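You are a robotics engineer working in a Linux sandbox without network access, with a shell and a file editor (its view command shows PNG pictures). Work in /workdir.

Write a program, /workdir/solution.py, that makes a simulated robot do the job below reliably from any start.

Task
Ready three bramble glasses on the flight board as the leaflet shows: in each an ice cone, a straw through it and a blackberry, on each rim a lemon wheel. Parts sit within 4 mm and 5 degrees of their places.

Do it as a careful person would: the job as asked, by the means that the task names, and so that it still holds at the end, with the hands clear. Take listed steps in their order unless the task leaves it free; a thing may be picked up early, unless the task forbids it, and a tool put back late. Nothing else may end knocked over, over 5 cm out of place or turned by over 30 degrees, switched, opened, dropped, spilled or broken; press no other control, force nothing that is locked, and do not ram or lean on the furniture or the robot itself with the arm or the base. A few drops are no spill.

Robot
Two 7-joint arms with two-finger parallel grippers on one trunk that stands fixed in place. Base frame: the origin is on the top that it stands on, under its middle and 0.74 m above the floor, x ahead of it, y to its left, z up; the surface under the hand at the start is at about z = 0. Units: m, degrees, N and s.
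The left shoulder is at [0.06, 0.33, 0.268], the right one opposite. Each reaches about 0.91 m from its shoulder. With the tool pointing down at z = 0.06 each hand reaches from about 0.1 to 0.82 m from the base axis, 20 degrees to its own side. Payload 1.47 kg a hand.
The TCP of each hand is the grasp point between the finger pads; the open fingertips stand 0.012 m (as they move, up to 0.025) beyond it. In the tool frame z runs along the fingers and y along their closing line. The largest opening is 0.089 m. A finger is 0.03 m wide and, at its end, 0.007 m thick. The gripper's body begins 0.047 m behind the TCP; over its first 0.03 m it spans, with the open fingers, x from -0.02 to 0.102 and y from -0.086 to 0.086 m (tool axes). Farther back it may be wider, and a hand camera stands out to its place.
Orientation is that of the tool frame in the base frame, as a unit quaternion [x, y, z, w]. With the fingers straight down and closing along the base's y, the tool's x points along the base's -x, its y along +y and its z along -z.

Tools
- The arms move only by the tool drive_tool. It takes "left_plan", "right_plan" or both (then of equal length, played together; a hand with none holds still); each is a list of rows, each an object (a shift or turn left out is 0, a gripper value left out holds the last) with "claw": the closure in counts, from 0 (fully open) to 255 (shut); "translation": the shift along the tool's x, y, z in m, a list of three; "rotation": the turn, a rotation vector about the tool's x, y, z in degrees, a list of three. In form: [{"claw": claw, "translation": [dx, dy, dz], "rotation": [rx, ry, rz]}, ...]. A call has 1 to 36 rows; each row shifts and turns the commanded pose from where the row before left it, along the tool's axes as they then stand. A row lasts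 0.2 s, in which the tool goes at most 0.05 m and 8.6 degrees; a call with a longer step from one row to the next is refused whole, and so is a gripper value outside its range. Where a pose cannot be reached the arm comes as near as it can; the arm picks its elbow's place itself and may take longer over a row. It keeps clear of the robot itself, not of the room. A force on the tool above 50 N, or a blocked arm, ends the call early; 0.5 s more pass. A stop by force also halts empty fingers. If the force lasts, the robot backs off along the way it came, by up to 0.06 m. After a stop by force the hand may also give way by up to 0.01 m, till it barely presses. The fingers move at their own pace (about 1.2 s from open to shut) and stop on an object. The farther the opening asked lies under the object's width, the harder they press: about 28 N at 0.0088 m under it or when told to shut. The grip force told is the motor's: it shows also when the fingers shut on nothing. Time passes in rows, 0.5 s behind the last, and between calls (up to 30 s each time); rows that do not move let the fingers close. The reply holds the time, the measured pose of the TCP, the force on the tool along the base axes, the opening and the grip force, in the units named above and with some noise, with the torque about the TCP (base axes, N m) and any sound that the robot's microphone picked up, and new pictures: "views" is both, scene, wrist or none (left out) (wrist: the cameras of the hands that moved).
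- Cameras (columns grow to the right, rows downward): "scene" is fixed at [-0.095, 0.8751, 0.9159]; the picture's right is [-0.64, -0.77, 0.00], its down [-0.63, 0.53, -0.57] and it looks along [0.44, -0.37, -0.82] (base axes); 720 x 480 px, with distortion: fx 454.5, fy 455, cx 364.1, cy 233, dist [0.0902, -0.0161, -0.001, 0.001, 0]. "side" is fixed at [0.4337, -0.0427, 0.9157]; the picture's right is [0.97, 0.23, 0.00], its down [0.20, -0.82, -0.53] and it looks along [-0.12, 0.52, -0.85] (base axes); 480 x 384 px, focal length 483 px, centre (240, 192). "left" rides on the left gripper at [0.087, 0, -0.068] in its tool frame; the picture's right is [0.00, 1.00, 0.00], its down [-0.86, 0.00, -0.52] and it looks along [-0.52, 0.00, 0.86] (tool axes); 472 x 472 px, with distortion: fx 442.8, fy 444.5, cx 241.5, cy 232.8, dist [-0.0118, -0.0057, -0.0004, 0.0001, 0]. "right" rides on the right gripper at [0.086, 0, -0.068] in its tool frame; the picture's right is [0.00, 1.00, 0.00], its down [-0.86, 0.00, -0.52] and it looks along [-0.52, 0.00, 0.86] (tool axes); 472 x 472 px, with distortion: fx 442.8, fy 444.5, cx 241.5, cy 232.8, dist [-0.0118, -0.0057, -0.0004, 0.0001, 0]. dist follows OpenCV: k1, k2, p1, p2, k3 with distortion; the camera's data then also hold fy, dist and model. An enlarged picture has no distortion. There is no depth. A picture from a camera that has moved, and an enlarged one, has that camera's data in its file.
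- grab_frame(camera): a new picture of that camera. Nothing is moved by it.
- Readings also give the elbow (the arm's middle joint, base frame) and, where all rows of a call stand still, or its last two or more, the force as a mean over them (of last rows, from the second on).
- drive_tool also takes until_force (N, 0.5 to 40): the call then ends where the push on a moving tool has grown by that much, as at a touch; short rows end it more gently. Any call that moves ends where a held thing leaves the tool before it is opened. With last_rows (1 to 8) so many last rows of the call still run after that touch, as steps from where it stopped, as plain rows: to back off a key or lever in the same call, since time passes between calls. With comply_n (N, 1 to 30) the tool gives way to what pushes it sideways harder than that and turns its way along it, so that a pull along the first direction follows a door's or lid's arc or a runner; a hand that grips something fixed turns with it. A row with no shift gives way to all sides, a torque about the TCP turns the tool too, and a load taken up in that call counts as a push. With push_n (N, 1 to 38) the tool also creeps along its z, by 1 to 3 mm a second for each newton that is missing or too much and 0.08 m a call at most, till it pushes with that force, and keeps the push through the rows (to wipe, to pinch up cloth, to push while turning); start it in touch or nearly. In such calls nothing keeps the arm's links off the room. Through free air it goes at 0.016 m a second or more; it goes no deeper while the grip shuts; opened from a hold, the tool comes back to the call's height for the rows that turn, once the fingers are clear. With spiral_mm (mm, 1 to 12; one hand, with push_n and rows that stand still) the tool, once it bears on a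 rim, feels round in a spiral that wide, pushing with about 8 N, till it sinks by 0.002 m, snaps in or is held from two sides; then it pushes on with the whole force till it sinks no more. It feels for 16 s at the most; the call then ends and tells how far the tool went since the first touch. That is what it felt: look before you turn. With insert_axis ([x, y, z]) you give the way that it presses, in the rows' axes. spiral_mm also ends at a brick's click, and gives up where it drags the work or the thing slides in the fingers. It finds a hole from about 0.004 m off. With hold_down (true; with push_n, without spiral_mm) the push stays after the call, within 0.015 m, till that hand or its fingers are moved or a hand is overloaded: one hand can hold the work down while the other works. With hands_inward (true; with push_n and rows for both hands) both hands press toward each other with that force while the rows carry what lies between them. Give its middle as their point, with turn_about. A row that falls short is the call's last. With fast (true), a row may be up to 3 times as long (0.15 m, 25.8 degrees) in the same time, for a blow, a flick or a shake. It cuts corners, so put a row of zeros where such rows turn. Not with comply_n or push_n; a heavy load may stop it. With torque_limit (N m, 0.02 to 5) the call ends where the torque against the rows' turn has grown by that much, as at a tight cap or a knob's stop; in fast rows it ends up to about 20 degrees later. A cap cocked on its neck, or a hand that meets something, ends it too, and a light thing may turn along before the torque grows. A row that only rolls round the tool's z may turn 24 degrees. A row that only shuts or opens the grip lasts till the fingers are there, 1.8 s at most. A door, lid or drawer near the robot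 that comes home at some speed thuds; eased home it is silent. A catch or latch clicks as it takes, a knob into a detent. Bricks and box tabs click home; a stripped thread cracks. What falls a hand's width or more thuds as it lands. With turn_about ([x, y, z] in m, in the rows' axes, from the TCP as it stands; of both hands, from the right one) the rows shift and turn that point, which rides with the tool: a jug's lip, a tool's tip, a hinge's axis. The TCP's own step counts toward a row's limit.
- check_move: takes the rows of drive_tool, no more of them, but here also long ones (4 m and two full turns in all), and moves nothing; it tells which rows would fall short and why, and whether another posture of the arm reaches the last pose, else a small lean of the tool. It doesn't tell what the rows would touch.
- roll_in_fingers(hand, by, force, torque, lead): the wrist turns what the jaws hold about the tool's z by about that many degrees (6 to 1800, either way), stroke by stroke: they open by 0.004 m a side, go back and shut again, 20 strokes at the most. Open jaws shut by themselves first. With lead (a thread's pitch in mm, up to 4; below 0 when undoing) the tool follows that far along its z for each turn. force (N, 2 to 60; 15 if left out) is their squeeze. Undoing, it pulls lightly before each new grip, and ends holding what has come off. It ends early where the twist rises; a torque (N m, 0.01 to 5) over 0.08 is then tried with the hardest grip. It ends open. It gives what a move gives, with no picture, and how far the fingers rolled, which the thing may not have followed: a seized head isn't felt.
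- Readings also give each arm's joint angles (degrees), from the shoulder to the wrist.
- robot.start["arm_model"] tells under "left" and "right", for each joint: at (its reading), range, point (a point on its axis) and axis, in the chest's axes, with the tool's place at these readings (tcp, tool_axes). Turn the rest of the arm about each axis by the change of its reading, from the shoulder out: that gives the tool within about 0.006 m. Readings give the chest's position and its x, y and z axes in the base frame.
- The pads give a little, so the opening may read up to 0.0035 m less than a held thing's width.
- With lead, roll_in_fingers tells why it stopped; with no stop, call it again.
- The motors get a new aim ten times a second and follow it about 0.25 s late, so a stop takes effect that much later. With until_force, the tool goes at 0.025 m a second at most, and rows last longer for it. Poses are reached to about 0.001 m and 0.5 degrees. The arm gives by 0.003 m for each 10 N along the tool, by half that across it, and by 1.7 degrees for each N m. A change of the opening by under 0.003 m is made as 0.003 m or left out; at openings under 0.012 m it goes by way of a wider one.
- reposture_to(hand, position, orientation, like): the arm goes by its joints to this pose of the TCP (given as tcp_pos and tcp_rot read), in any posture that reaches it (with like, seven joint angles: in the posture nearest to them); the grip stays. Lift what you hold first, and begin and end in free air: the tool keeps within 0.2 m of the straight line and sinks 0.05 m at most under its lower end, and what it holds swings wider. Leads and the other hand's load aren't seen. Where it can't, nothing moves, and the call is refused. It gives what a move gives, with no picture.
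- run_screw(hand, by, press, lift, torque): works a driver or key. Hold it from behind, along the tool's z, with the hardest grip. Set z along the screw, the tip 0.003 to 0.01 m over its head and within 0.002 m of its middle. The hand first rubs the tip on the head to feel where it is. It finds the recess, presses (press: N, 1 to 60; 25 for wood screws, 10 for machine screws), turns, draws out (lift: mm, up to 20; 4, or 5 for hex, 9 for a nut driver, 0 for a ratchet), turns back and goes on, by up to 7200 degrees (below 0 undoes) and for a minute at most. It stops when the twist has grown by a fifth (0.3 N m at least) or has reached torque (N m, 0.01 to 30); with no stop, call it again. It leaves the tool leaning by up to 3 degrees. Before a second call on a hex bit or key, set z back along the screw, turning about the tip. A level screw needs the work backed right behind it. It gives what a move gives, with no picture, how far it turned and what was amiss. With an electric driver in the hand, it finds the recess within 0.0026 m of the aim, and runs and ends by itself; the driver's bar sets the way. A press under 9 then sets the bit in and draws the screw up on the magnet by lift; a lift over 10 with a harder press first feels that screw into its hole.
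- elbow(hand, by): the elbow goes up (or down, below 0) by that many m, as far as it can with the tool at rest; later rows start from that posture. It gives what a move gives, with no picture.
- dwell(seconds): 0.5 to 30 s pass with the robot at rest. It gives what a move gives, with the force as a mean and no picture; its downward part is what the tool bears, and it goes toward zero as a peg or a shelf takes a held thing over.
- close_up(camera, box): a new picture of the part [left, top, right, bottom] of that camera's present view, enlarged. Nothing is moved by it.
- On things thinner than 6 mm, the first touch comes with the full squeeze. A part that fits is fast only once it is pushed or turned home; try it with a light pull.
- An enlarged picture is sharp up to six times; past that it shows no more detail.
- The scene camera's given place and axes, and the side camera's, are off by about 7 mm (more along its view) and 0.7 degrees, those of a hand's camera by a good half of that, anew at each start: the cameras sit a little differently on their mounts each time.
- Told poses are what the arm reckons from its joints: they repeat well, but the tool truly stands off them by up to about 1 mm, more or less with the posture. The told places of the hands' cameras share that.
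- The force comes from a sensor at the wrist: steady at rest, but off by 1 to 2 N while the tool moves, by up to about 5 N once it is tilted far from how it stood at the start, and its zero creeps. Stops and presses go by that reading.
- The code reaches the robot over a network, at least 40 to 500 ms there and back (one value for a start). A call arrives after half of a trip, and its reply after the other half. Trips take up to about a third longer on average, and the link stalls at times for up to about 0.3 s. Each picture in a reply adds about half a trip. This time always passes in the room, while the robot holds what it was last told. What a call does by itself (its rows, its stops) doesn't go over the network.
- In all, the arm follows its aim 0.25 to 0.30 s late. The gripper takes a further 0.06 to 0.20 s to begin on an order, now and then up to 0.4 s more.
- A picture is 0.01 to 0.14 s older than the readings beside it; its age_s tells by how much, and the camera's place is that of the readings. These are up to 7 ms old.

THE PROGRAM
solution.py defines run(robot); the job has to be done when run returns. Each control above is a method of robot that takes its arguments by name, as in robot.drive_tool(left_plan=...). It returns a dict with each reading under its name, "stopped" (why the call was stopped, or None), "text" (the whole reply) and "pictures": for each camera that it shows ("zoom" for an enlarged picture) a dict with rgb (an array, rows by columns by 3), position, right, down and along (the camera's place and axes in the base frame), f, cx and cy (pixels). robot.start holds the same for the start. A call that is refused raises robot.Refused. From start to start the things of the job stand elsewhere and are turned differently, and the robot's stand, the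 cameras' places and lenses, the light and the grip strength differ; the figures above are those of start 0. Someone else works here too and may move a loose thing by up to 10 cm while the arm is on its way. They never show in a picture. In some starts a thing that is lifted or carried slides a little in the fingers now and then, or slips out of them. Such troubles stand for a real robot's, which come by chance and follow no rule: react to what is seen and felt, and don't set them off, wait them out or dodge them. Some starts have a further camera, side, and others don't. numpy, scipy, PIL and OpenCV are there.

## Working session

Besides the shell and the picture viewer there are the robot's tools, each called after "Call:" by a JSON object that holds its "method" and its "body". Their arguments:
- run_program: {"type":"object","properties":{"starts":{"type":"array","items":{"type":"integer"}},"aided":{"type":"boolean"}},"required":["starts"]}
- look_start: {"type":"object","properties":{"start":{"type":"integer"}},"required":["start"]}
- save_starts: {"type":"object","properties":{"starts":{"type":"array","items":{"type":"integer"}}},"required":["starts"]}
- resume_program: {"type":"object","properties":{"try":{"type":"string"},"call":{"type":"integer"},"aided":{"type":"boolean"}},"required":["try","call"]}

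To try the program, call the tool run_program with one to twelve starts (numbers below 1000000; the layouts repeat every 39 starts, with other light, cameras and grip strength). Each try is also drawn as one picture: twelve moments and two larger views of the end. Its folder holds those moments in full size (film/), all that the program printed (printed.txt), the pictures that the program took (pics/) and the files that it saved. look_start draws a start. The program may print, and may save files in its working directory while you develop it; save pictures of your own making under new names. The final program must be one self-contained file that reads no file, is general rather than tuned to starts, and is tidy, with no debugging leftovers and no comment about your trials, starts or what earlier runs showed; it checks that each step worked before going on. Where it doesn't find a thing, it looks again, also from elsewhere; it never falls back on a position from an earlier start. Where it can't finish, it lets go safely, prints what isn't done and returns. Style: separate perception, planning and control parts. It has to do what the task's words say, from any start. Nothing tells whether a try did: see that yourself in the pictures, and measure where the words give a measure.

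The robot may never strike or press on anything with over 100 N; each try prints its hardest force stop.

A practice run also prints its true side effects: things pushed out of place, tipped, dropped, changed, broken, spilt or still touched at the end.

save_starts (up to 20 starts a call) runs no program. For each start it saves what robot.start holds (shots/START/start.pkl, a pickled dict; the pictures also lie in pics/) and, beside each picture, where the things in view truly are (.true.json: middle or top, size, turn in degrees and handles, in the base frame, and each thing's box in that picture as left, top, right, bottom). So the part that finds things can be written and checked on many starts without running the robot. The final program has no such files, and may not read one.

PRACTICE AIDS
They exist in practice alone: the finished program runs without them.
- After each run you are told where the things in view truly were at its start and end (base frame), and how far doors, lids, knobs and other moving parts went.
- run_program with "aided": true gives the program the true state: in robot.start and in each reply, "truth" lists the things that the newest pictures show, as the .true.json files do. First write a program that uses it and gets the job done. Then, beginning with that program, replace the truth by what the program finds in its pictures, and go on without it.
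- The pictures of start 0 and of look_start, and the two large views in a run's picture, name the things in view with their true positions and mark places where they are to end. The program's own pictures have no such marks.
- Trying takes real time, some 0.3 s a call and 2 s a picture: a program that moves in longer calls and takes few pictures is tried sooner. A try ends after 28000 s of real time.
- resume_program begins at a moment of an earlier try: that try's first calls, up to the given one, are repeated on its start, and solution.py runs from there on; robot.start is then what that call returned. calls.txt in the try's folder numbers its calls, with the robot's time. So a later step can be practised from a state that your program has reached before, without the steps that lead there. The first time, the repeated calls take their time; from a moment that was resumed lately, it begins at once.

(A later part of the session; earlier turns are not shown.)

```bash
cd /workdir && cat parts/00_head.py parts/10_geometry.py parts/20_view.py parts/22_search.py
```

```text
"""Readies three bramble glasses on the flight board, in the order that the leaflet shows.

Parts of this file: measures, geometry, perception, planning, control, and the job itself.
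Lengths are in m, angles in rad unless a name says otherwise; places are in the base frame.
"""
import copy
from collections import Counter
from contextlib import suppress
from dataclasses import dataclass, field, replace
from functools import cached_property
from itertools import product

import cv2
import numpy as np
from scipy import ndimage
from scipy.optimize import least_squares
from scipy.spatial import ConvexHull
from scipy.spatial.transform import Rotation

# ======================================================================================
# Measures of the parts, and their places according to the leaflet
# ======================================================================================

BOARD_LENGTH, BOARD_WIDTH, BOARD_TOP = 0.33, 0.11, 0.018
SEAT_PITCH, SEAT_RADIUS, SEAT_FLOOR = 0.11, 0.0372, 0.011
GLASS_HEIGHT, RIM_RADIUS, LIP_RADIUS = 0.096, 0.0396, 0.0012
CONE_HEIGHT, CONE_FOOT_RADIUS, CONE_TOP_RADIUS = 0.1, 0.028, 0.0108
CONE_TAPER, CONE_FLAT = (CONE_FOOT_RADIUS - CONE_TOP_RADIUS) / CONE_HEIGHT, np.radians(30)     # it has twelve flats
FUNNEL_RADIUS, FUNNEL_DEPTH, CONE_BORE = 0.0062, 0.005, 0.004
STRAW_LENGTH, STRAW_RADIUS, STRAW_BORE = 0.16, 0.003, 0.0024
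WHEEL_RADIUS, WHEEL_THICKNESS, SLOT_END = 0.021, 0.007, 0.002
BERRY_AXES, BERRY_LOOK = np.array([0.011, 0.0095, 0.009]), 0.945      # its knobbly outline looks that much smaller

RIM_HEIGHT = SEAT_FLOOR + GLASS_HEIGHT      # of a seated glass
WEDGE_RATIO = 5.1       # a berry between cone and glass sinks this many times as far as the cone moves away
CONE_LEAD = 0.0029      # a cone is first set this far toward the berry's side
GLASS_LAG = 0.0008      # the straw stays behind when that cone is drawn back; the glass makes up for half of it
TOLERANCE, ANGLE_TOLERANCE = 0.004, np.radians(5)


@dataclass(frozen=True, eq=False)
class Kind:
    """A kind of part. Its own z is up when it stands; the origin is its middle."""
    name: str
    height: float
    stock_height: float     # of its middle, where it is laid out
    pitch: float            # between neighbours in their holder
    final_height: float     # of its middle, when it is in place
    offset: float           # of its place from the glass's axis
    bearing: float          # of its place, from the board's long axis
    posts: tuple            # upright cylinders that cover it: x, y, radius, top
    balls: tuple            # balls that cover it: x, z, radius


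BOARD = Kind("flight board", BOARD_TOP, 0.009, 0.0, 0.009, 0.0, 0.0,
             tuple((x, 0, BOARD_WIDTH / 2, BOARD_TOP / 2) for x in np.linspace(-0.112, 0.112, 9))
             + tuple((x * (BOARD_LENGTH / 2 - inset), y * (BOARD_WIDTH / 2 - inset), inset + 0.002, BOARD_TOP / 2)
                     for x, y, inset in product((-1, 1), (-1, 1), (0.008, 0.024))), ())
GLASS = Kind("glass", GLASS_HEIGHT, 0.048, 0.14, 0.059, 0.0, 0.0, ((0, 0, 0.041, 0.048),),
             ((0, -0.026, 0.043), (0, 0.026, 0.046)))
CONE = Kind("ice cone", CONE_HEIGHT, 0.054, 0.09, 0.076, 0.0, 0.0,
            ((0, 0, 0.0125, 0.05), (0, 0, 0.0155, 0.04), (0, 0, 0.021, 0.022), (0, 0, 0.029, -0.01)),
            ((0, -0.037, 0.031), (0, 0, 0.024), (0, 0.035, 0.017)))
STRAW = Kind("straw", STRAW_LENGTH, 0.088, 0.045, 0.106, 0.0, 0.0, ((0, 0, 0.004, 0.08),),
             tuple((0, z, 0.005) for z in np.arange(-0.077, 0.08, 0.014)))
WHEEL = Kind("lemon wheel", 2 * WHEEL_RADIUS, 0.032, 0.045, 0.105, RIM_RADIUS, np.radians(34.4),
             tuple((x, 0, 0.005, 0.021 if abs(x) < 0.01 else 0.015) for x in (-0.017, -0.008, 0, 0.008, 0.017)),
             ((0, 0, 0.021),))
BERRY = Kind("blackberry", 2 * BERRY_AXES[2], 0.013, 0.046, 0.085, 0.027, np.radians(241.5),
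             ((0, 0, 0.011, 0.009),), ((0, 0, 0.011),))
KINDS = (GLASS, CONE, STRAW, WHEEL, BERRY)      # in the leaflet's order
RESTS_ON = {GLASS: (), CONE: (GLASS,), STRAW: (GLASS, CONE), WHEEL: (GLASS,), BERRY: (GLASS, CONE)}

# ======================================================================================
# Geometry
# ======================================================================================

UP = np.array([0.0, 0.0, 1.0])
LEANING, LYING = 0.2, 0.6       # tilts from which a part no longer counts as upright, and as standing


def plane_rotation(angle, i, j):
    angle = np.asarray(angle, float)
    m = np.zeros(angle.shape + (3, 3))
    m[..., 3 - i - j, 3 - i - j] = 1
    m[..., i, i] = m[..., j, j] = np.cos(angle)
    m[..., j, i] = np.sin(angle)
    m[..., i, j] = -np.sin(angle)
    return m


def rot_x(angle):
    return plane_rotation(angle, 1, 2)


def rot_y(angle):
    return plane_rotation(angle, 2, 0)


def rot_z(angle):
    return plane_rotation(angle, 0, 1)


def rotvec_of(matrix):
    return Rotation.from_matrix(matrix).as_rotvec()


def matrix_of(rotvec):
    return Rotation.from_rotvec(rotvec).as_matrix()


def wrap(angle, period=2 * np.pi):
    return (angle + period / 2) % period - period / 2


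def unit(v):
    return v / np.linalg.norm(v, axis=-1, keepdims=True)


def heading(angle):
    """The level unit vector(s) at this bearing."""
    return np.stack([np.cos(angle), np.sin(angle), np.zeros_like(angle, float)], -1)


def bearing(v):
    return np.arctan2(v[..., 1], v[..., 0])


def at_height(point, z):
    return np.array([point[0], point[1], z])


def level_distance(a, b):
    return float(np.hypot(a[0] - b[0], a[1] - b[1]))


def tool_axes(camera_bearing, lean=0.0):
    """Fingers down, the camera toward `camera_bearing`, the wrist leaning that way by `lean`."""
    return rot_z(camera_bearing) @ rot_y(lean) @ np.diag([1.0, -1.0, -1.0])


@dataclass(eq=False)
class Pose:
    pos: np.ndarray
    rot: np.ndarray

    def __matmul__(self, other):
        return Pose(self.pos + self.rot @ other.pos, self.rot @ other.rot)

    def inverse(self):
        return Pose(-self.pos @ self.rot, self.rot.T)

    def apply(self, points):
        return self.pos + np.asarray(points) @ self.rot.T

    def shifted(self, by):
        return Pose(self.pos + by, self.rot)

    @property
    def yaw(self):
        return float(bearing(self.rot[:, 0]))

    @property
    def tilt(self):
        return float(np.arccos(np.clip(self.rot[2, 2], -1, 1)))


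def standing(pos, yaw=0.0):
    return Pose(np.asarray(pos, float), rot_z(yaw))


@dataclass(eq=False)
class Part:
    kind: Kind
    pose: Pose
    felt: bool = False      # of a cone: whether a flat is known to face along its x
    checked: bool = False   # whether it was seen to be in its place
    misses: int = 0         # how often the fingers have gone for it in vain
    baffled: list = field(default_factory=list)     # the sides whose arms have found no way with it

    @property
    def pos(self):
        return self.pose.pos

    @property
    def upright(self):
        return self.pose.tilt < LEANING

    @property
    def lying(self):
        """A wheel that has rolled on its edge does not lie."""
        return abs(self.pose.rot[2, 1]) > np.sin(LYING) if self.kind is WHEEL else self.pose.tilt > LYING

    def balls(self):
        shape = np.array(self.kind.balls)
        return np.c_[self.pose.apply(shape[:, [0, 0, 1]] * [1, 0, 1]), shape[:, 2]]

    def posts(self):
        if not self.upright:
            balls = self.balls()
            return np.c_[balls[:, :2], balls[:, 3], balls[:, 2] + balls[:, 3]]
        shape = np.array(self.kind.posts)
        tops = self.pose.apply(shape[:, [0, 1, 3]])
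        return np.c_[tops[:, :2], shape[:, 2], tops[:, 2]]


# ======================================================================================
# Perception: pictures
# ======================================================================================

def ramp(value, low, high):
    """0 at `low`, 1 at `high`, and level beyond both."""
    return np.clip((value - low) / (high - low), 0, 1)


COLOURS = {
    "wood": lambda red, warm: ramp(np.hypot(red, warm * np.where(warm > 0, 0.5, 1)), 0.15, 0.08),
    "brown": lambda red, warm: ramp(np.hypot(red + 0.02, warm + 0.18), 0.15, 0.07),
    "pale": lambda red, warm: ramp(np.hypot(red + 0.24, warm + 0.33), 0.25, 0.12),
    "yellow": lambda red, warm: ramp(warm - red, 0.15, 0.6),
    "purple": lambda red, warm: ramp(red - warm, 0.35, 1.1),
}


MIXES = {"grey": (1 / 3, 1 / 3, 1 / 3), "magenta": (1, -2, 1), "gold": (0.35, 0.65, -1)}


class Camera:
    """What has been learnt about a hand camera: how it sits on its mount, and how it renders the table's wood."""

    def __init__(self):
        self.mount = np.zeros(6)            # shift and rotation vector, in tool axes
        self.wood = np.array([0.26, 0.34])  # log(red / green), log(green / blue)


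class View:
    """A hand camera's picture, freed of distortion."""

    def __init__(self, camera, picture, tool, opening):
        self.camera, self.tool, self.opening = camera, tool, opening
        self.channels, self.occluders = {}, []
        self.told = Pose(tool.apply(CAMERA_IN_TOOL), np.array([picture[k] for k in ("right", "down", "along")]).T)
        self.lens = np.array([[picture["f"], 0, picture["cx"]], [0, picture.get("fy", picture["f"]), picture["cy"]],
                              [0, 0, 1.0]])
        rgb = np.ascontiguousarray(picture["rgb"][..., :3], np.uint8)
        self.size = rgb.shape[1::-1]
        warp = cv2.initUndistortRectifyMap(self.lens, np.array(picture.get("dist", np.zeros(5)), float), None,
                                           self.lens, self.size, cv2.CV_32FC1)
        self.rgb = cv2.remap(rgb, *warp, cv2.INTER_CUBIC, borderMode=cv2.BORDER_REPLICATE)
        self.seen = cv2.remap(np.ones(rgb.shape[:2], np.uint8), *warp, cv2.INTER_NEAREST)
        half, tip = opening / 2, fingertip_reach(opening)
        finger = np.array([[x * wide, half + y, tip - back] for x in (-1, 1) for wide, y, back in (
            (0.016, -0.0002, -0.0007), (0.016, 0.009, -0.0007), (0.017, 0.016, 0.012), (0.022, 0.045, 0.06),
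            (0.022, -0.0002, 0.06))])
        for side in (1, -1):
            hull = cv2.convexHull(self.project(tool.apply(finger * [1, side, 1])).astype(np.float32))
            cv2.fillConvexPoly(self.seen, np.round(hull).astype(np.int32), 0)

    def among(self, parts):
        """The same view, knowing that these parts may stand in the way."""
        other = copy.copy(self)
        other.occluders = parts
        return other

    def hides(self, points):
        """For each point, whether its line of sight passes through one of the occluders; a glass is open at the top."""
        hidden = np.zeros(len(points), bool)
        for part in self.occluders:
            faces, frame = FACES[part.kind], part.pose.inverse()
            local, eye = frame.apply(points), frame.apply(self.eye().pos)
            near, far = (p @ faces[:, :3].T + faces[:, 3] - 0.0012 for p in (local, eye))
            crossing = near / (near - far + 1e-12)
            through = np.where(far < near, crossing, 0).max(1) < np.where(far > near, crossing, 1).min(1)
            if part.kind is GLASS:
                mouth = local + (eye - local) * ((GLASS_HEIGHT / 2 - local[:, 2]) / (eye[2] - local[:, 2]))[:, None]
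                within = np.hypot(mouth[:, 0], mouth[:, 1]) < RIM_RADIUS - 2 * LIP_RADIUS
                through &= ~(within & (near.max(1) < 0) & (local[:, 2] > -GLASS_HEIGHT / 3))
            hidden |= through
        return hidden

    def eye(self, mount=None):
        """The camera's true pose."""
        mount = self.camera.mount if mount is None else mount
        return Pose(self.told.pos + self.tool.rot @ mount[:3], matrix_of(self.tool.rot @ mount[3:]) @ self.told.rot)

    def project(self, points, mount=None):
        rays = self.eye(mount).inverse().apply(points) @ self.lens.T
        return rays[..., :2] / np.maximum(rays[..., 2:], 1e-3)

    def depth(self, points):
        return self.eye().inverse().apply(points)[..., 2]

    def slant(self, point):
        """How far the line of sight to the point is from the vertical."""
        return float(np.arccos(unit(self.eye().pos - point)[2]))

    def pixel_size(self, points):
        """The length that one pixel covers at the points."""
        return np.maximum(self.depth(points), 0.02) / self.lens[0, 0]

    def shows(self, points):
        return np.isfinite(sample(self.masked(np.zeros(self.seen.shape, np.float32)), self.project(points)))

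    def glares(self, points):
        """Whether the picture is overexposed at half of the points or more."""
        return np.mean(sample(self.channel("light"), self.project(points)) > np.log(258)) >= 0.5

    def masked(self, image):
        return np.where(self.seen > 0, image, np.nan).astype(np.float32)

    def logs(self, blur):
        return np.log(cv2.GaussianBlur(self.rgb.astype(np.float32), (0, 0), blur) + 8)

    def tints(self):
        """How much redder and how much less blue than the table's wood each pixel is."""
        logs = self.logs(0.9)
        return logs[..., 0] - logs[..., 1] - self.camera.wood[0], logs[..., 1] - logs[..., 2] - self.camera.wood[1]

    def channel(self, name):
        """One of the COLOURS, one of the MIXES over the brightness nearby, or the log of the brightness.

        It is NaN where the fingers hide the scene."""
        if name not in self.channels:
            if name in MIXES:
                rgb = cv2.GaussianBlur(self.rgb.astype(np.float32), (0, 0), 0.6)
                image = rgb @ MIXES[name] / (cv2.GaussianBlur(rgb.mean(2), (0, 0), 8) + 12)
            elif name in COLOURS:
                red, warm = self.tints()
                if name == "wood":      # overexposed wood has lost red
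                    red = np.where(self.rgb[..., 0] > 250, np.maximum(red, 0), red)
                image = COLOURS[name](red, warm)
            else:
                image = self.logs(0.6).mean(2)
            self.channels[name] = self.masked(image)
        return self.channels[name]


def sample(image, pixels):
    """The image's values at the pixels (..., 2); NaN outside it."""
    rows = np.asarray(pixels, np.float32).reshape(-1, np.atleast_2d(pixels).shape[-2], 2)
    return cv2.remap(image, rows, None, cv2.INTER_LINEAR, borderValue=np.nan).reshape(np.shape(pixels)[:-1])


# ======================================================================================
# Perception: searching the table
# ======================================================================================

class Grid:
    """Square cells over a stretch of the table; rows run along x, columns along y."""

    def __init__(self, low, high, cell=0.0015):
        self.low, self.cell = np.array(low[:2], float), cell
        self.shape = tuple(np.ceil((np.array(high[:2]) - self.low) / cell).astype(int))

    def places(self, index):
        return self.low + self.cell * np.asarray(index)

    def warp(self, view, image, z):
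        """The picture as it falls on the level plane at height z."""
        eye = view.eye()
        plane = np.array([[0, self.cell, 0], [self.cell, 0, 0], at_height(self.low, z) - eye.pos]).T
        return cv2.warpPerspective(image, view.lens @ eye.rot.T @ plane, self.shape[::-1], borderValue=np.nan,
                                   flags=cv2.INTER_LINEAR | cv2.WARP_INVERSE_MAP)

    def offsets(self, reach):
        steps = np.arange(-int(reach / self.cell) - 1, int(reach / self.cell) + 2) * self.cell
        return np.meshgrid(steps, steps, indexing="ij")

    def ring(self, inner, outer):
        radius = np.hypot(*self.offsets(outer))
        return (ramp(radius - inner, -self.cell / 2, self.cell / 2) if inner else 1) * ramp(
            radius - outer, self.cell / 2, -self.cell / 2)

    def mean(self, plan, kernel, least=0.7):
        """The plan's mean under the kernel, where at least that share of it was seen."""
        kernel, seen = (kernel / kernel.sum()).astype(np.float32), np.isfinite(plan)
        total, share = (cv2.filter2D(p.astype(np.float32), -1, kernel, borderType=cv2.BORDER_CONSTANT)
                        for p in (np.where(seen, plan, 0), seen))
        return np.where(share > least, total / np.maximum(share, least), np.nan)

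    def ring_mean(self, plan, inner, outer, least=0.7):
        return self.mean(plan, self.ring(inner, outer), least)

    def widest(self, plan, radius):
        """The greatest value within the radius; NaN stays."""
        grown = cv2.dilate(np.nan_to_num(plan, nan=-9.0).astype(np.float32), (self.ring(0, radius) > 0.5).astype(np.uint8))
        return np.where(np.isfinite(plan), grown, np.nan)


def glass_score(grid, view, z):
    """A thin dark ring at the height of the rim."""
    light = grid.warp(view, view.channel("light"), z + GLASS_HEIGHT / 2)
    lines = ramp(-grid.widest(-grid.widest(light, 0.004), 0.004) - light, 0.04, 0.25)
    rim, inside, outside = (grid.ring_mean(lines, RIM_RADIUS + a, RIM_RADIUS + b)
                            for a, b in ((-0.001, 0.001), (-0.006, -0.0035), (0.0035, 0.006)))
    return 1.4 * (rim - (inside + outside) / 2)


def cone_score(grid, view, z):
    """A grey hole in a pale ring, above a pale body."""
    light, pale = (grid.warp(view, view.channel(name), z + CONE_HEIGHT / 2) for name in ("light", "pale"))
    ring, square = (grid.ring_mean(plan, 0.0072, 0.0095) for plan in (light - 5, (light - 5) ** 2))
    contrast = ring - 1.5 * np.sqrt(np.abs(square - ring ** 2)) - grid.ring_mean(light - 5, 0, 0.0045)
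    body = grid.ring_mean(grid.warp(view, view.channel("pale"), z - 0.02), 0, 0.018, 0.4)
    return (ramp(contrast, 0.02, 0.14) * ramp(contrast, 1.3, 0.9) * ramp(grid.ring_mean(pale, 0, 0.0095), 0.6, 0.95)
            * ramp(body, 0.2, 0.6))


def straw_score(grid, view, z):
    """Something thin and purple at every height."""
    thin = []
    for height in z + np.linspace(-0.04, 0.075, 6):
        purple = grid.warp(view, view.channel("purple"), height)
        thin.append(grid.widest(purple - grid.widest(-grid.widest(-purple, 0.008), 0.008), 0.003))
    return 1.3 * np.mean(np.sort(thin, 0)[:4], 0)


def wheel_score(grid, view, z):
    """Yellow at the top of the rind and at the middle, and not much of it all round."""
    top, middle = (grid.warp(view, view.channel("yellow"), z + rise) for rise in (WHEEL_RADIUS - 0.002, 0))
    return (np.sqrt(np.abs(grid.ring_mean(top, 0, 0.004) * grid.ring_mean(middle, 0, 0.004)))
            * ramp(grid.ring_mean(top, 0, 0.018), 0.05, 0.3) * ramp(grid.ring_mean(middle, 0.027, 0.033), 0.45, 0.25))


def berry_score(grid, view, z):
    """A black spot of its size, with light all round."""
    light = grid.warp(view, view.channel("light"), z)
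    darkest = -grid.widest(-grid.ring_mean(light, 0, 0.003), 0.001)
    around = grid.ring(0.0145, 0.0155) > 0.3
    around = -cv2.dilate(np.nan_to_num(-darkest, nan=-9.0).astype(np.float32), around.astype(np.uint8))
    contrast = around - grid.ring_mean(light, 0.004, 0.008, 0.95)
    return ramp(contrast, 0.1, 0.9) * ramp(grid.ring_mean(grid.warp(view, view.channel("purple"), z), 0, 0.008), 0.4, 0.2)


SCORES = {GLASS: glass_score, CONE: cone_score, STRAW: straw_score, WHEEL: wheel_score, BERRY: berry_score}
APART = {GLASS: 0.06, CONE: 0.04, STRAW: 0.02, WHEEL: 0.025, BERRY: 0.017}     # two parts of a kind are, at least


def fused(plans):
    """The mean over the views that show each cell; one view alone counts for less."""
    seen = np.isfinite(plans).sum(0)
    return np.nansum(plans, 0) / (seen + 0.5)


def search(kind, views, grid, z, slack):
    """Likely places of standing parts with their middles at height z: (score, place), the best first."""
    score = fused([grid.widest(SCORES[kind](grid, view, z), slack) for view in views])
    score = cv2.GaussianBlur(score, (0, 0), max(slack / grid.cell / 2, 0.7))
    found = []
    while len(found) < 10 and score.max() > 0.1:
        index = np.unravel_index(score.argmax(), score.shape)
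        found.append((float(score[index]), at_height(grid.places(index), z)))
        cv2.circle(score, (int(index[1]), int(index[0])), int(APART[kind] / grid.cell), 0, -1)
    return found


def search_board(views, grid):
    """The board's likeliest pose, and its score: a brown oblong with bare wood round it."""
    brown, wood = (fused([grid.warp(view, view.channel(name), BOARD_TOP) for view in views]) for name in ("brown", "wood"))
    x, y = grid.offsets(0.2)
    best = (-np.inf, None)
    for yaw in np.radians(np.arange(0.0, 180, 3)):
        out = np.maximum(np.abs(x * np.cos(yaw) + y * np.sin(yaw)) - BOARD_LENGTH / 2,
                         np.abs(y * np.cos(yaw) - x * np.sin(yaw)) - BOARD_WIDTH / 2)
        inside, border = out < 0, (out > 0.003) & (out < 0.02)
        kernel = (inside / inside.sum() - border / border.sum()).astype(np.float32)
        score = cv2.filter2D((brown - wood / 2).astype(np.float32), -1, kernel)
        index = np.unravel_index(score.argmax(), score.shape)
        if score[index] > best[0]:
            best = (float(score[index]), standing(at_height(grid.places(index), BOARD_TOP / 2), yaw))
    return best
```

```bash
cd /workdir && cat parts/23_fit.py parts/24_find.py
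```

```text
# ======================================================================================
# Perception: fitting outlines
# ======================================================================================

def circle(radius, z, count=48):
    return heading(np.arange(count) * 2 * np.pi / count) * radius + z * UP


def on_wheel(radius, count, y=0.0):
    return circle(radius, y, count)[:, [1, 2, 0]]


BOARD_SOLID = np.array([[x * BOARD_LENGTH, y * BOARD_WIDTH, z * BOARD_TOP]
                        for x in (-0.5, 0.5) for y in (-0.5, 0.5) for z in (-0.5, 0.5)])
CONE_SOLID = np.vstack([circle(CONE_FOOT_RADIUS, -CONE_HEIGHT / 2), circle(CONE_TOP_RADIUS, CONE_HEIGHT / 2)])
STRAW_SOLID = np.vstack([circle(STRAW_RADIUS, z * STRAW_LENGTH, 12) for z in (-0.5, 0.5)])
WHEEL_SOLID = np.vstack([circle(WHEEL_RADIUS, y * WHEEL_THICKNESS)[:, [0, 2, 1]] for y in (-0.5, 0.5)])
BERRY_SOLID = np.vstack([circle(np.cos(a), np.sin(a), 32) for a in np.linspace(-1.5, 1.5, 17)]) * BERRY_AXES * BERRY_LOOK
GLASS_SOLID = np.vstack([circle(SEAT_RADIUS, -GLASS_HEIGHT / 2), circle(RIM_RADIUS + LIP_RADIUS, GLASS_HEIGHT / 2)])
SOLIDS = {GLASS: GLASS_SOLID, CONE: CONE_SOLID, STRAW: STRAW_SOLID, WHEEL: WHEEL_SOLID, BERRY: BERRY_SOLID}
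FACES = {kind: np.unique(ConvexHull(solid).equations.round(6), axis=0) for kind, solid in SOLIDS.items()}


@dataclass
class Trace:
    """Points of an outline in the part's frame, with their outward normals in one picture."""
    view: View
    points: np.ndarray
    normals: np.ndarray
    cues: tuple             # (channel, sign, offset): `sign` times the channel falls outward at that offset
    weight: float = 1.0

    def responses(self, pose, shifts, side=1.1):
        """How well the picture shows the outline (0 to 1) at its pixels plus `shifts` (points, k, 2); NaN if hidden."""
        points, normals, total = pose.apply(self.points), self.normals[:, None], 0
        pixels, size = self.view.project(points)[:, None] + shifts, self.view.pixel_size(points)[:, None, None]
        for channel, sign, offset in self.cues:
            inner, outer = (sample(self.view.channel(channel), pixels + normals * (offset / size + s)) for s in (-side, side))
            fall = np.abs(inner - outer) if sign == 0 else np.maximum(sign * (inner - outer), 0)
            total = total + fall / (fall + (0.1 if channel in MIXES else 0.25))
        return np.where(self.view.hides(points)[:, None], np.nan, total / len(self.cues))

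    @property
    def weights(self):
        return np.full(len(self.points), 20 * self.weight / len(self.points))


def ring_trace(view, pose, points, cues, weight=1.0):
    pixels = view.project(pose.apply(points))
    along = np.roll(pixels, -1, 0) - np.roll(pixels, 1, 0)
    normals = unit(along[:, ::-1] * [1, -1] + 1e-9)
    return Trace(view, points, normals * np.sign(np.sum(normals * (pixels - pixels.mean(0)))), cues, weight)


def silhouette_trace(view, pose, solid, cues, weight=1.0, count=80):
    """The outline of a convex solid; half of the points go by its length, half by its bending."""
    pixels = view.project(pose.apply(solid))
    first = cv2.convexHull(pixels.astype(np.float32), returnPoints=False)[:, 0]
    second = np.roll(first, -1)
    along = pixels[second] - pixels[first]
    length, bend = np.linalg.norm(along, axis=1), np.abs(wrap(bearing(along) - np.roll(bearing(along), 1)))
    ends = np.r_[0, np.cumsum(length / length.sum() + (bend + np.roll(bend, -1)) / (2 * bend.sum()))]
    place = np.interp((np.arange(count) + 0.5) * 2 / count, ends, np.arange(len(ends)))
    edge, share = place.astype(int), (0.1 + 0.8 * (place % 1))[:, None]
    normals = unit(along[edge, ::-1] * [1, -1] + 1e-9)
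    return Trace(view, solid[first[edge]] * (1 - share) + solid[second[edge]] * share, normals, cues, weight)


def glass_traces(view, pose):
    lip = (("grey", 1, -LIP_RADIUS), ("grey", -1, LIP_RADIUS))
    traces = [ring_trace(view, pose, circle(RIM_RADIUS, GLASS_HEIGHT / 2 - LIP_RADIUS / 2, 96), lip, 0.3 if pose.tilt > LYING else 1)]
    if pose.tilt > LYING:
        traces.append(silhouette_trace(view, pose, GLASS_SOLID * [0.96, 0.96, 1], (("grey", 0, 0),)))
    return traces


def cone_traces(view, pose):
    """The dark bore, as far as the funnel's lip leaves it in sight; in glare the lip and the top's edge do not show."""
    if pose.tilt > LYING:
        return [silhouette_trace(view, pose, CONE_SOLID, (("grey", 1, 0), ("grey", 0, 0), ("pale", 1, 0)))]
    top, eye = CONE_HEIGHT / 2, pose.inverse().apply(view.eye().pos)
    mouth = circle(CONE_BORE, top) + at_height(eye, 0) * FUNNEL_DEPTH / max(eye[2] - top + FUNNEL_DEPTH, 0.02)
    mouth[:, :2] *= np.minimum(1, FUNNEL_RADIUS / np.linalg.norm(mouth[:, :2], axis=1, keepdims=True))
    traces = [ring_trace(view, pose, mouth, (("grey", -1, 0),)),
              silhouette_trace(view, pose, CONE_SOLID, (("grey", 0, 0),), 0.4)]
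    if not view.glares(pose.apply(circle(CONE_TOP_RADIUS - 0.002, top))):
        traces += [ring_trace(view, pose, circle(FUNNEL_RADIUS, top), (("grey", -1, 0),), 0.6),
                   ring_trace(view, pose, circle(CONE_TOP_RADIUS, top), (("grey", 0, 0),), 0.8)]
    return traces


def straw_traces(view, pose):
    traces = [silhouette_trace(view, pose, STRAW_SOLID, (("magenta", 1, 0), ("purple", 1, 0), ("grey", -1, 0))),
              ring_trace(view, pose, circle(STRAW_BORE, STRAW_LENGTH / 2, 24), (("grey", -1, 0),), 0.5)]
    return traces[:1] if pose.tilt > LYING else traces


def wheel_traces(view, pose):
    if Part(WHEEL, pose).lying:     # its face may glare white, and its rind is lost in the shade
        face = on_wheel(WHEEL_RADIUS - 0.0005, 64, np.sign(pose.rot[2, 1]) * WHEEL_THICKNESS / 2)
        return [ring_trace(view, pose, face, (("grey", 1, 0),))]
    return [silhouette_trace(view, pose, WHEEL_SOLID, (("gold", 1, 0), ("grey", 0, 0)))]


def berry_traces(view, pose):
    return [silhouette_trace(view, pose, BERRY_SOLID, (("grey", -1, 0),))]


def board_traces(view, pose):
    seats = [ring_trace(view, pose, circle(SEAT_RADIUS, BOARD_TOP / 2) + [k * SEAT_PITCH, 0, 0], (("grey", -1, 0),), 0.5)
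             for k in (-1, 0, 1)]
    return seats + [silhouette_trace(view, pose, BOARD_SOLID, (("grey", -1, 0), ("wood", -1, 0)), count=160)]


TRACES = {BOARD: board_traces, GLASS: glass_traces, CONE: cone_traces, STRAW: straw_traces, WHEEL: wheel_traces,
          BERRY: berry_traces}
LEAST_QUALITY = {BOARD: 0.2, GLASS: 0.28, CONE: 0.26, STRAW: 0.42, WHEEL: 0.36, BERRY: 0.35}
LEAST_SHOWN = {BOARD: 0.08, GLASS: 0.15, CONE: 0.2, STRAW: 0.2, WHEEL: 0.2, BERRY: 0.2}
STEEP_ENOUGH = 1.05     # a flatter line of sight shows neither a glass's rim nor a shift on the table well


def slide(direction, spread):
    """A freedom of a fit: a shift, with the spread to expect."""
    return np.r_[np.asarray(direction) * spread, 0, 0, 0]


def swivel(axis, spread):
    """A freedom of a fit: a turn about an axis through the fit's pivot, with the spread to expect."""
    return np.r_[0, 0, 0, np.asarray(axis) * spread]


def on_table(spread, turn=0.0):
    return [slide((1, 0, 0), spread), slide((0, 1, 0), spread)] + [swivel(UP, turn)] * (turn > 0)


@dataclass
class Fit:
    pose: Pose
    quality: float      # how well the pictures show the outline there, 0 to 1
    shown: float        # the share of the outline that the best picture has in view
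    matches: list       # (trace, pixels found, weights)

    def confirms(self, kind):
        return self.shown > LEAST_SHOWN[kind] and self.quality > LEAST_QUALITY[kind]

    def refutes(self, kind):
        """Whether the place is in view and clearly does not show the part."""
        return self.shown > LEAST_SHOWN[kind] and self.quality < 0.65 * LEAST_QUALITY[kind]


def fit_outline(traces_of, views, start, freedoms, searched=3, pivot=None):
    """Moves a pose along its freedoms till its outline lies on the edges in the pictures.

    The first `searched` freedoms are tried out over 2.5 spreads; then each point is drawn to its nearest edge."""
    freedoms, pivot = np.array(freedoms), start.pos if pivot is None else pivot
    count, searched = len(freedoms), min(searched, len(freedoms))
    views = [view for view in views if view.depth(start.pos) > 0.04]
    if not views:
        return Fit(start, 0.0, 0.0, [])

    def pose_at(x):
        twist = x @ freedoms
        turn = matrix_of(twist[3:])
        return Pose(pivot + twist[:3] + turn @ (start.pos - pivot), turn @ start.rot)

    def linearised(x):
        """The traces at x, and how their pixels move with each freedom (points, freedoms, 2)."""
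        traces = [trace for view in views for trace in traces_of(view, pose_at(x))]
        poses = [pose_at(x + 0.01 * e) for e in np.vstack([np.zeros(count), np.eye(count)])]
        pixels = [np.stack([t.view.project(pose.apply(t.points)) for pose in poses], 1) for t in traces]
        return traces, [100 * (p[:, 1:] - p[:, :1]) for p in pixels]

    x, span = np.zeros(count), np.full(searched, 2.5)
    for _ in range(3):
        traces, motions = linearised(x)
        travel = 2 * span * np.percentile(np.linalg.norm(np.concatenate(motions)[:, :searched], axis=2), 90, axis=0)
        pace = max(1.5, (np.prod(travel + 3) / 3000) ** (1 / searched))
        axes = [np.linspace(-s, s, 2 * int(t / pace / 2) + 3) for s, t in zip(span, travel)]
        trials = np.stack(np.meshgrid(*axes), -1).reshape(-1, searched)
        score = sum(t.weights @ np.nan_to_num(t.responses(pose_at(x), trials @ m[:, :searched], 0.6 + pace / 2), nan=0.15)
                    for t, m in zip(traces, motions)) / sum(t.weights.sum() for t in traces)
        x[:searched] += trials[np.argmax(score - 0.003 * ((x[:searched] + trials) ** 2).sum(1))]
        span = np.minimum(span, [2.5 * (axis[1] - axis[0]) for axis in axes])
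        if pace == 1.5:
            break

    steps = np.arange(-7, 7.1, 0.5)
    for windows in ((3.0, 2.5, 2.0), (2.0, 1.6, 1.6), (1.6, 1.3, 1.3, 1.3)):
        traces, motions = linearised(x)
        normals, weights = (np.concatenate([getattr(t, name) for t in traces]) for name in ("normals", "weights"))
        pixels = np.concatenate([t.view.project(pose_at(x).apply(t.points)) for t in traces])
        slopes = np.einsum("nfp,np->nf", np.concatenate(motions), normals)
        raw = np.concatenate([t.responses(pose_at(x), t.normals[:, None] * steps[:, None]) for t in traces])
        response, change = np.nan_to_num(raw), np.zeros(count)
        for window in windows:
            pull = response ** 6 * np.exp(-0.5 * ((steps - (slopes @ change)[:, None]) / window) ** 2)
            found = (pull @ steps) / (pull.sum(1) + 1e-12)
            trust = weights * pull.max(1) ** (1 / 3) / (1 + ((found - slopes @ change) / window * 2) ** 2) / 0.3 ** 2
            change = np.linalg.solve(slopes.T * trust @ slopes + np.eye(count), slopes.T @ (trust * found) - x)
        x = x + change
    off = np.abs(steps - (slopes @ change)[:, None])
    visible = np.isfinite(raw[:, len(steps) // 2])
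    sharpness = (response * (off <= 1)).max(1) - np.average(response, 1, (off >= 3.5) + 1e-9)
    quality = float(sharpness @ (weights * visible) / max(weights @ visible, 1e-6))
    cuts = np.cumsum([len(t.points) for t in traces])[:-1]
    shown = max(part.mean() for part in np.array_split(visible, len(views)))
    return Fit(pose_at(x), quality, float(shown),
               list(zip(traces, np.split(pixels + normals * found[:, None], cuts), np.split(trust * visible, cuts))))


def fit_standing(part, views, spread):
    """Fits a part that stands where it is believed to, give or take about 2.5 times `spread`."""
    turn = {BOARD: 3 * spread, WHEEL: 0.1, BERRY: 0.2}.get(part.kind, 0.03 * part.lying)
    return fit_outline(TRACES[part.kind], views, part.pose, on_table(spread, turn))


def fit_freely(part, views, spread):
    """Fits a part that may also stand higher or lower, or lean; this takes views from two sides."""
    kind, leans = part.kind, [swivel(axis, 0.04) for axis in np.eye(3)[:2]]
    if kind is STRAW:
        freedoms = on_table(spread) + leans + [slide(UP, 0.002)]
        return fit_outline(straw_traces, views, part.pose, freedoms, 4, part.pose.apply(0.05 * UP))
    turns = {WHEEL: leans + [swivel(UP, 0.1)], BERRY: [swivel(UP, 0.3)]}.get(kind, [])
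    rise = slide(UP, 2 * spread if kind is BERRY else spread)
    return fit_outline(TRACES[kind], views, part.pose, on_table(spread) + [rise] + turns)


def grip_axes(tool):
    """The level direction in the plane of the pads, and the closing line."""
    return unit(np.cross(tool.rot[:, 1], UP)), tool.rot[:, 1]


def fit_gripped(part, view):
    """Fits a part that the fingers have closed on, while it still rests where it stood."""
    along, across = grip_axes(view.tool)
    if part.kind is STRAW:
        freedoms = [swivel(across, 0.02), swivel(along, 0.006), slide(across, 0.0005)]
        return fit_outline(straw_traces, [view], part.pose, freedoms, pivot=part.pose.apply(-STRAW_LENGTH / 2 * UP))
    freedoms = [slide(across, 0.001)] + [slide(along, 0.001)] * bool(view.slant(part.pos) < STEEP_ENOUGH)
    return fit_outline(TRACES[part.kind], [view], part.pose, freedoms)


def fit_held(part, view):
    """Fits a carried part: it may have slid, but not upward, and a straw may have swung between the pads.

    One picture does not tell how far off a small part is, so that gets only one freedom in the plane of the pads."""
    along, across = grip_axes(view.tool)
    down, level, sideways = slide(UP, 0.003), slide(along, 0.0006), slide(across, 0.0007)
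    if part.lying and part.kind is not BERRY:
        choices = [[sideways]]
    elif part.kind is STRAW:
        end_in_sight = view.shows(part.pose.apply(-STRAW_LENGTH / 2 * UP))
        swings = [swivel(across, 0.025)] * bool(end_in_sight) + [swivel(along, 0.006), sideways]
        choices = [[down] + swings, swings]
    elif part.kind is GLASS:
        choices = [[down, level, sideways], [level, sideways]]
    else:
        choices = [[down, sideways], [sideways]] if view.slant(part.pos) > 0.4 else [[sideways]]
    for freedoms in choices:
        fit = fit_outline(TRACES[part.kind], [view], part.pose, freedoms, pivot=view.tool.apply(0.015 * UP))
        if fit.pose.pos[2] < part.pos[2] + 0.0012:
            break
    return fit


# ======================================================================================
# Perception: the camera's errors, the room and the parts
# ======================================================================================

def learn_wood(camera, views):
    """Sets the camera's idea of the wood to the commonest tint on the table before the robot."""
    grid = Grid((0.1, -0.3), (0.48, 0.48), 0.005)
    for reach in (0.3, 0.15, 0.1):
        tints = np.concatenate([np.stack([grid.warp(view, view.masked(tint), 0).ravel() for tint in view.tints()], 1)
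                                for view in views])
        near = tints[np.linalg.norm(tints, axis=1) < reach]
        if len(near) > 200:
            camera.wood = camera.wood + np.median(near, 0)
    for view in views:
        view.channels.clear()


def calibrate(camera, views, landmarks, hiding):
    """Sets the camera's mount so that its pictures agree on parts that stand at known heights; corrects those too.

    `hiding` gives the parts that may stand before a landmark."""
    def moved(part, change):
        return Pose(part.pos + [*change[:2], 0], rot_z(change[2]) @ part.pose.rot)

    def residuals(x):
        out = [x[:3] / 0.005, x[3:6] / 0.008, x[6:] / 0.05]
        for part, found, change in zip(landmarks, matches, x[6:].reshape(-1, 3)):
            pose = moved(part, change)
            out += [((trace.view.project(pose.apply(trace.points), x[:6]) - pixels) * trace.normals).sum(1) * np.sqrt(trust)
                    for trace, pixels, trust in found]
        return np.concatenate(out)

    for spread in (0.006, 0.003, 0.002):
        fits = [[fit_standing(part, [view.among(hiding(part))], spread) for view in views] for part in landmarks]
        matches = [[match for fit in row if fit.confirms(part.kind) and fit.shown > 0.4 for match in fit.matches]
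                   for part, row in zip(landmarks, fits)]
        solved = least_squares(residuals, np.r_[camera.mount, np.zeros(3 * len(landmarks))], loss="soft_l1", x_scale=0.003)
        camera.mount = solved.x[:6]
        for part, change in zip(landmarks, solved.x[6:].reshape(-1, 3)):
            part.pose = moved(part, change)


class Room:
    """The free space over the table, as far as it was seen: between the side wall, the easels and the back wall."""
    EASEL_SLOPE, EASEL_TOP, CLUTTER_TOP, HOLDER_TOP = 0.57, 0.3, 0.19, 0.03
    PLAN = Grid((0.1, -1.0), (0.85, 1.3), 0.005)
    XS, YS = (low + 0.005 * np.arange(count) for low, count in zip(PLAN.low, PLAN.shape))

    def __init__(self):
        self.wall_y = 0.48
        self.back_x = 0.66
        self.free_x = np.full(len(self.YS), 0.47)   # for each y, how far ahead the table is free
        self.clutter_y = 2.0                        # to the right of this, unknown things may stand
        self.bare = np.zeros(self.PLAN.shape)       # for each cell, how far round it the table is bare

    def measure(self, views):
        """Widens the free space to where the bare wood ends; small things that stand on the wood do not end it."""
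        plans = np.array([self.PLAN.warp(view, view.channel("wood"), 0) for view in views])
        bare = ndimage.binary_opening(np.nan_to_num(plans).max(0) > 0.5, np.ones((3, 3)))
        self.wall_y = self.YS[bare[self.XS < 0.45].mean(0) > 0.3].max(initial=self.wall_y)
        self.back_x = self.XS[bare.sum(1) > 10].max(initial=self.back_x + 0.02) - 0.02
        ahead = self.XS > 0.4
        blocked = cv2.morphologyEx(np.uint8(~bare), cv2.MORPH_OPEN, np.ones((25, 25), np.uint8))[ahead]
        seen = np.isfinite(plans).any(0)[ahead]
        ends = blocked.argmax(0)
        known = seen[ends, np.arange(len(ends))] & blocked.any(0)
        self.free_x = np.where(known, self.XS[ahead][ends], np.maximum(self.XS[ahead][ends], self.free_x))
        self.free_x[self.YS > self.wall_y - 0.02] = self.back_x
        wood = np.nansum(plans, 0) / (np.isfinite(plans).sum(0) + 0.01)
        self.bare = self.PLAN.cell * ndimage.distance_transform_edt(ndimage.median_filter(wood, 7) > 0.62)

    def clearings(self):
        """Places with bare table all round."""
        places = self.PLAN.places(np.argwhere(self.bare[::4, ::4] > 0.045) * 4)
        return places[self.admits(places.T, -0.05) & (places[:, 1] > self.clutter_y)]

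    def admits(self, point, leeway=0.0):
        """Whether a part could stand here."""
        return (point[0] < np.interp(point[1], self.YS, self.free_x) + leeway) & (point[1] < self.wall_y)

    def gap(self, centres, radii):
        """The least gap (n) between balls (n, k, 3) and the room. Only thin parts may come down to the table."""
        x, y, z = centres[..., 0], centres[..., 1], centres[..., 2]
        row, column = (np.clip(np.round((value - cells[0]) / self.PLAN.cell).astype(int), 0, len(cells) - 1)
                       for value, cells in ((x, self.XS), (y, self.YS)))
        free_x = ndimage.minimum_filter1d(self.free_x, 13)[column]
        easel = np.maximum((free_x + self.EASEL_SLOPE * z - x) / np.hypot(1, self.EASEL_SLOPE), z - self.EASEL_TOP)
        clutter = np.maximum(y - self.clutter_y, z - self.CLUTTER_TOP)
        floor = z - np.where(radii < 0.02, -0.03, np.where(self.bare[row, column] > radii, 0.003, self.HOLDER_TOP))
        gap = np.min([self.wall_y - y, self.back_x - x, easel, clutter, floor], 0)
        return (gap - radii).min(-1)


def find_standing(kind, views, grid, room):
    """The standing parts of one kind that the views show on the grid, the likeliest first.

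    Stock is laid out in rows, so a part with a neighbour at the holder's pitch is likelier than one without."""
    found = []
    for score, place in search(kind, views, grid, kind.stock_height, 0.002):
        showing = [view for view in views if view.shows(place + kind.height / 2 * UP)]
        yaws = np.arange(0, np.pi, 0.4) if kind in (WHEEL, BERRY) else [0.0]
        fit = max((fit_standing(Part(kind, standing(place, yaw)), showing, 0.003) for yaw in yaws),
                  key=lambda fit: fit.quality)
        if room.admits(place) and fit.quality > 0.6 * LEAST_QUALITY[kind]:
            found.append((np.sqrt(score) * fit.quality ** 2, Part(kind, fit.pose)))

    def merit(entry):
        in_row = any(abs(level_distance(entry[1].pos, other.pos) - kind.pitch) < 0.003 and worth > entry[0] / 3
                     for worth, other in found)
        return entry[0] * (1 + 2 * in_row)

    parts = []
    for _, part in sorted(found, key=merit, reverse=True):
        if all(level_distance(part.pos, other.pos) > APART[kind] for other in parts):
            parts.append(part)
    return parts


def on_bare_table(part, views):
    """Whether there is wood all round the part's foot, and no tray."""
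    ring = at_height(part.pos, 0) + circle(np.abs(SOLIDS[part.kind][:, 0]).max() + 0.004, 0, 24)
    wood = np.concatenate([sample(view.channel("wood"), view.project(ring))[~view.among([part]).hides(ring)] for view in views])
    return np.mean(wood > 0.5) > 0.7 * np.mean(np.isfinite(wood))


def find_loose(kind, views, grid, room):
    """The standing parts of one kind that the views confirm, in their holders or on the bare table."""
    parts = []
    for part in find_standing(kind, views, grid, room) if views else []:
        if kind in (CONE, BERRY) and on_bare_table(part, views):
            part.pose = standing(at_height(part.pos, kind.height / 2), part.pose.yaw)
        fit = fit_standing(part, views, 0.001)
        if fit.confirms(kind):
            parts.append(Part(kind, fit.pose))
    return parts


def plain_in_all(part, views):
    """Whether there are two views or more, and each of them alone shows the part."""
    return len(views) > 1 and all(fit_standing(part, [view], 0.0003).confirms(part.kind) for view in views)


def flat_of(turns, widths, lean):
    """The turn at which the jaws would lie on two flats of a cone, from its widths between them at other turns.

    Leaning fingers touch it a little to the side of their closing line."""
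    trials, aside = np.linspace(-0.5, 0.5, 61) * CONE_FLAT, np.arctan(CONE_TAPER * np.tan(lean))
    shape = sum(np.cos(CONE_FLAT / 2 - np.abs(wrap(turns - trials[:, None] + s, CONE_FLAT))) for s in (aside, -aside)) / 2
    return trials[(widths - np.mean(widths) * shape).std(1).argmin()]
```

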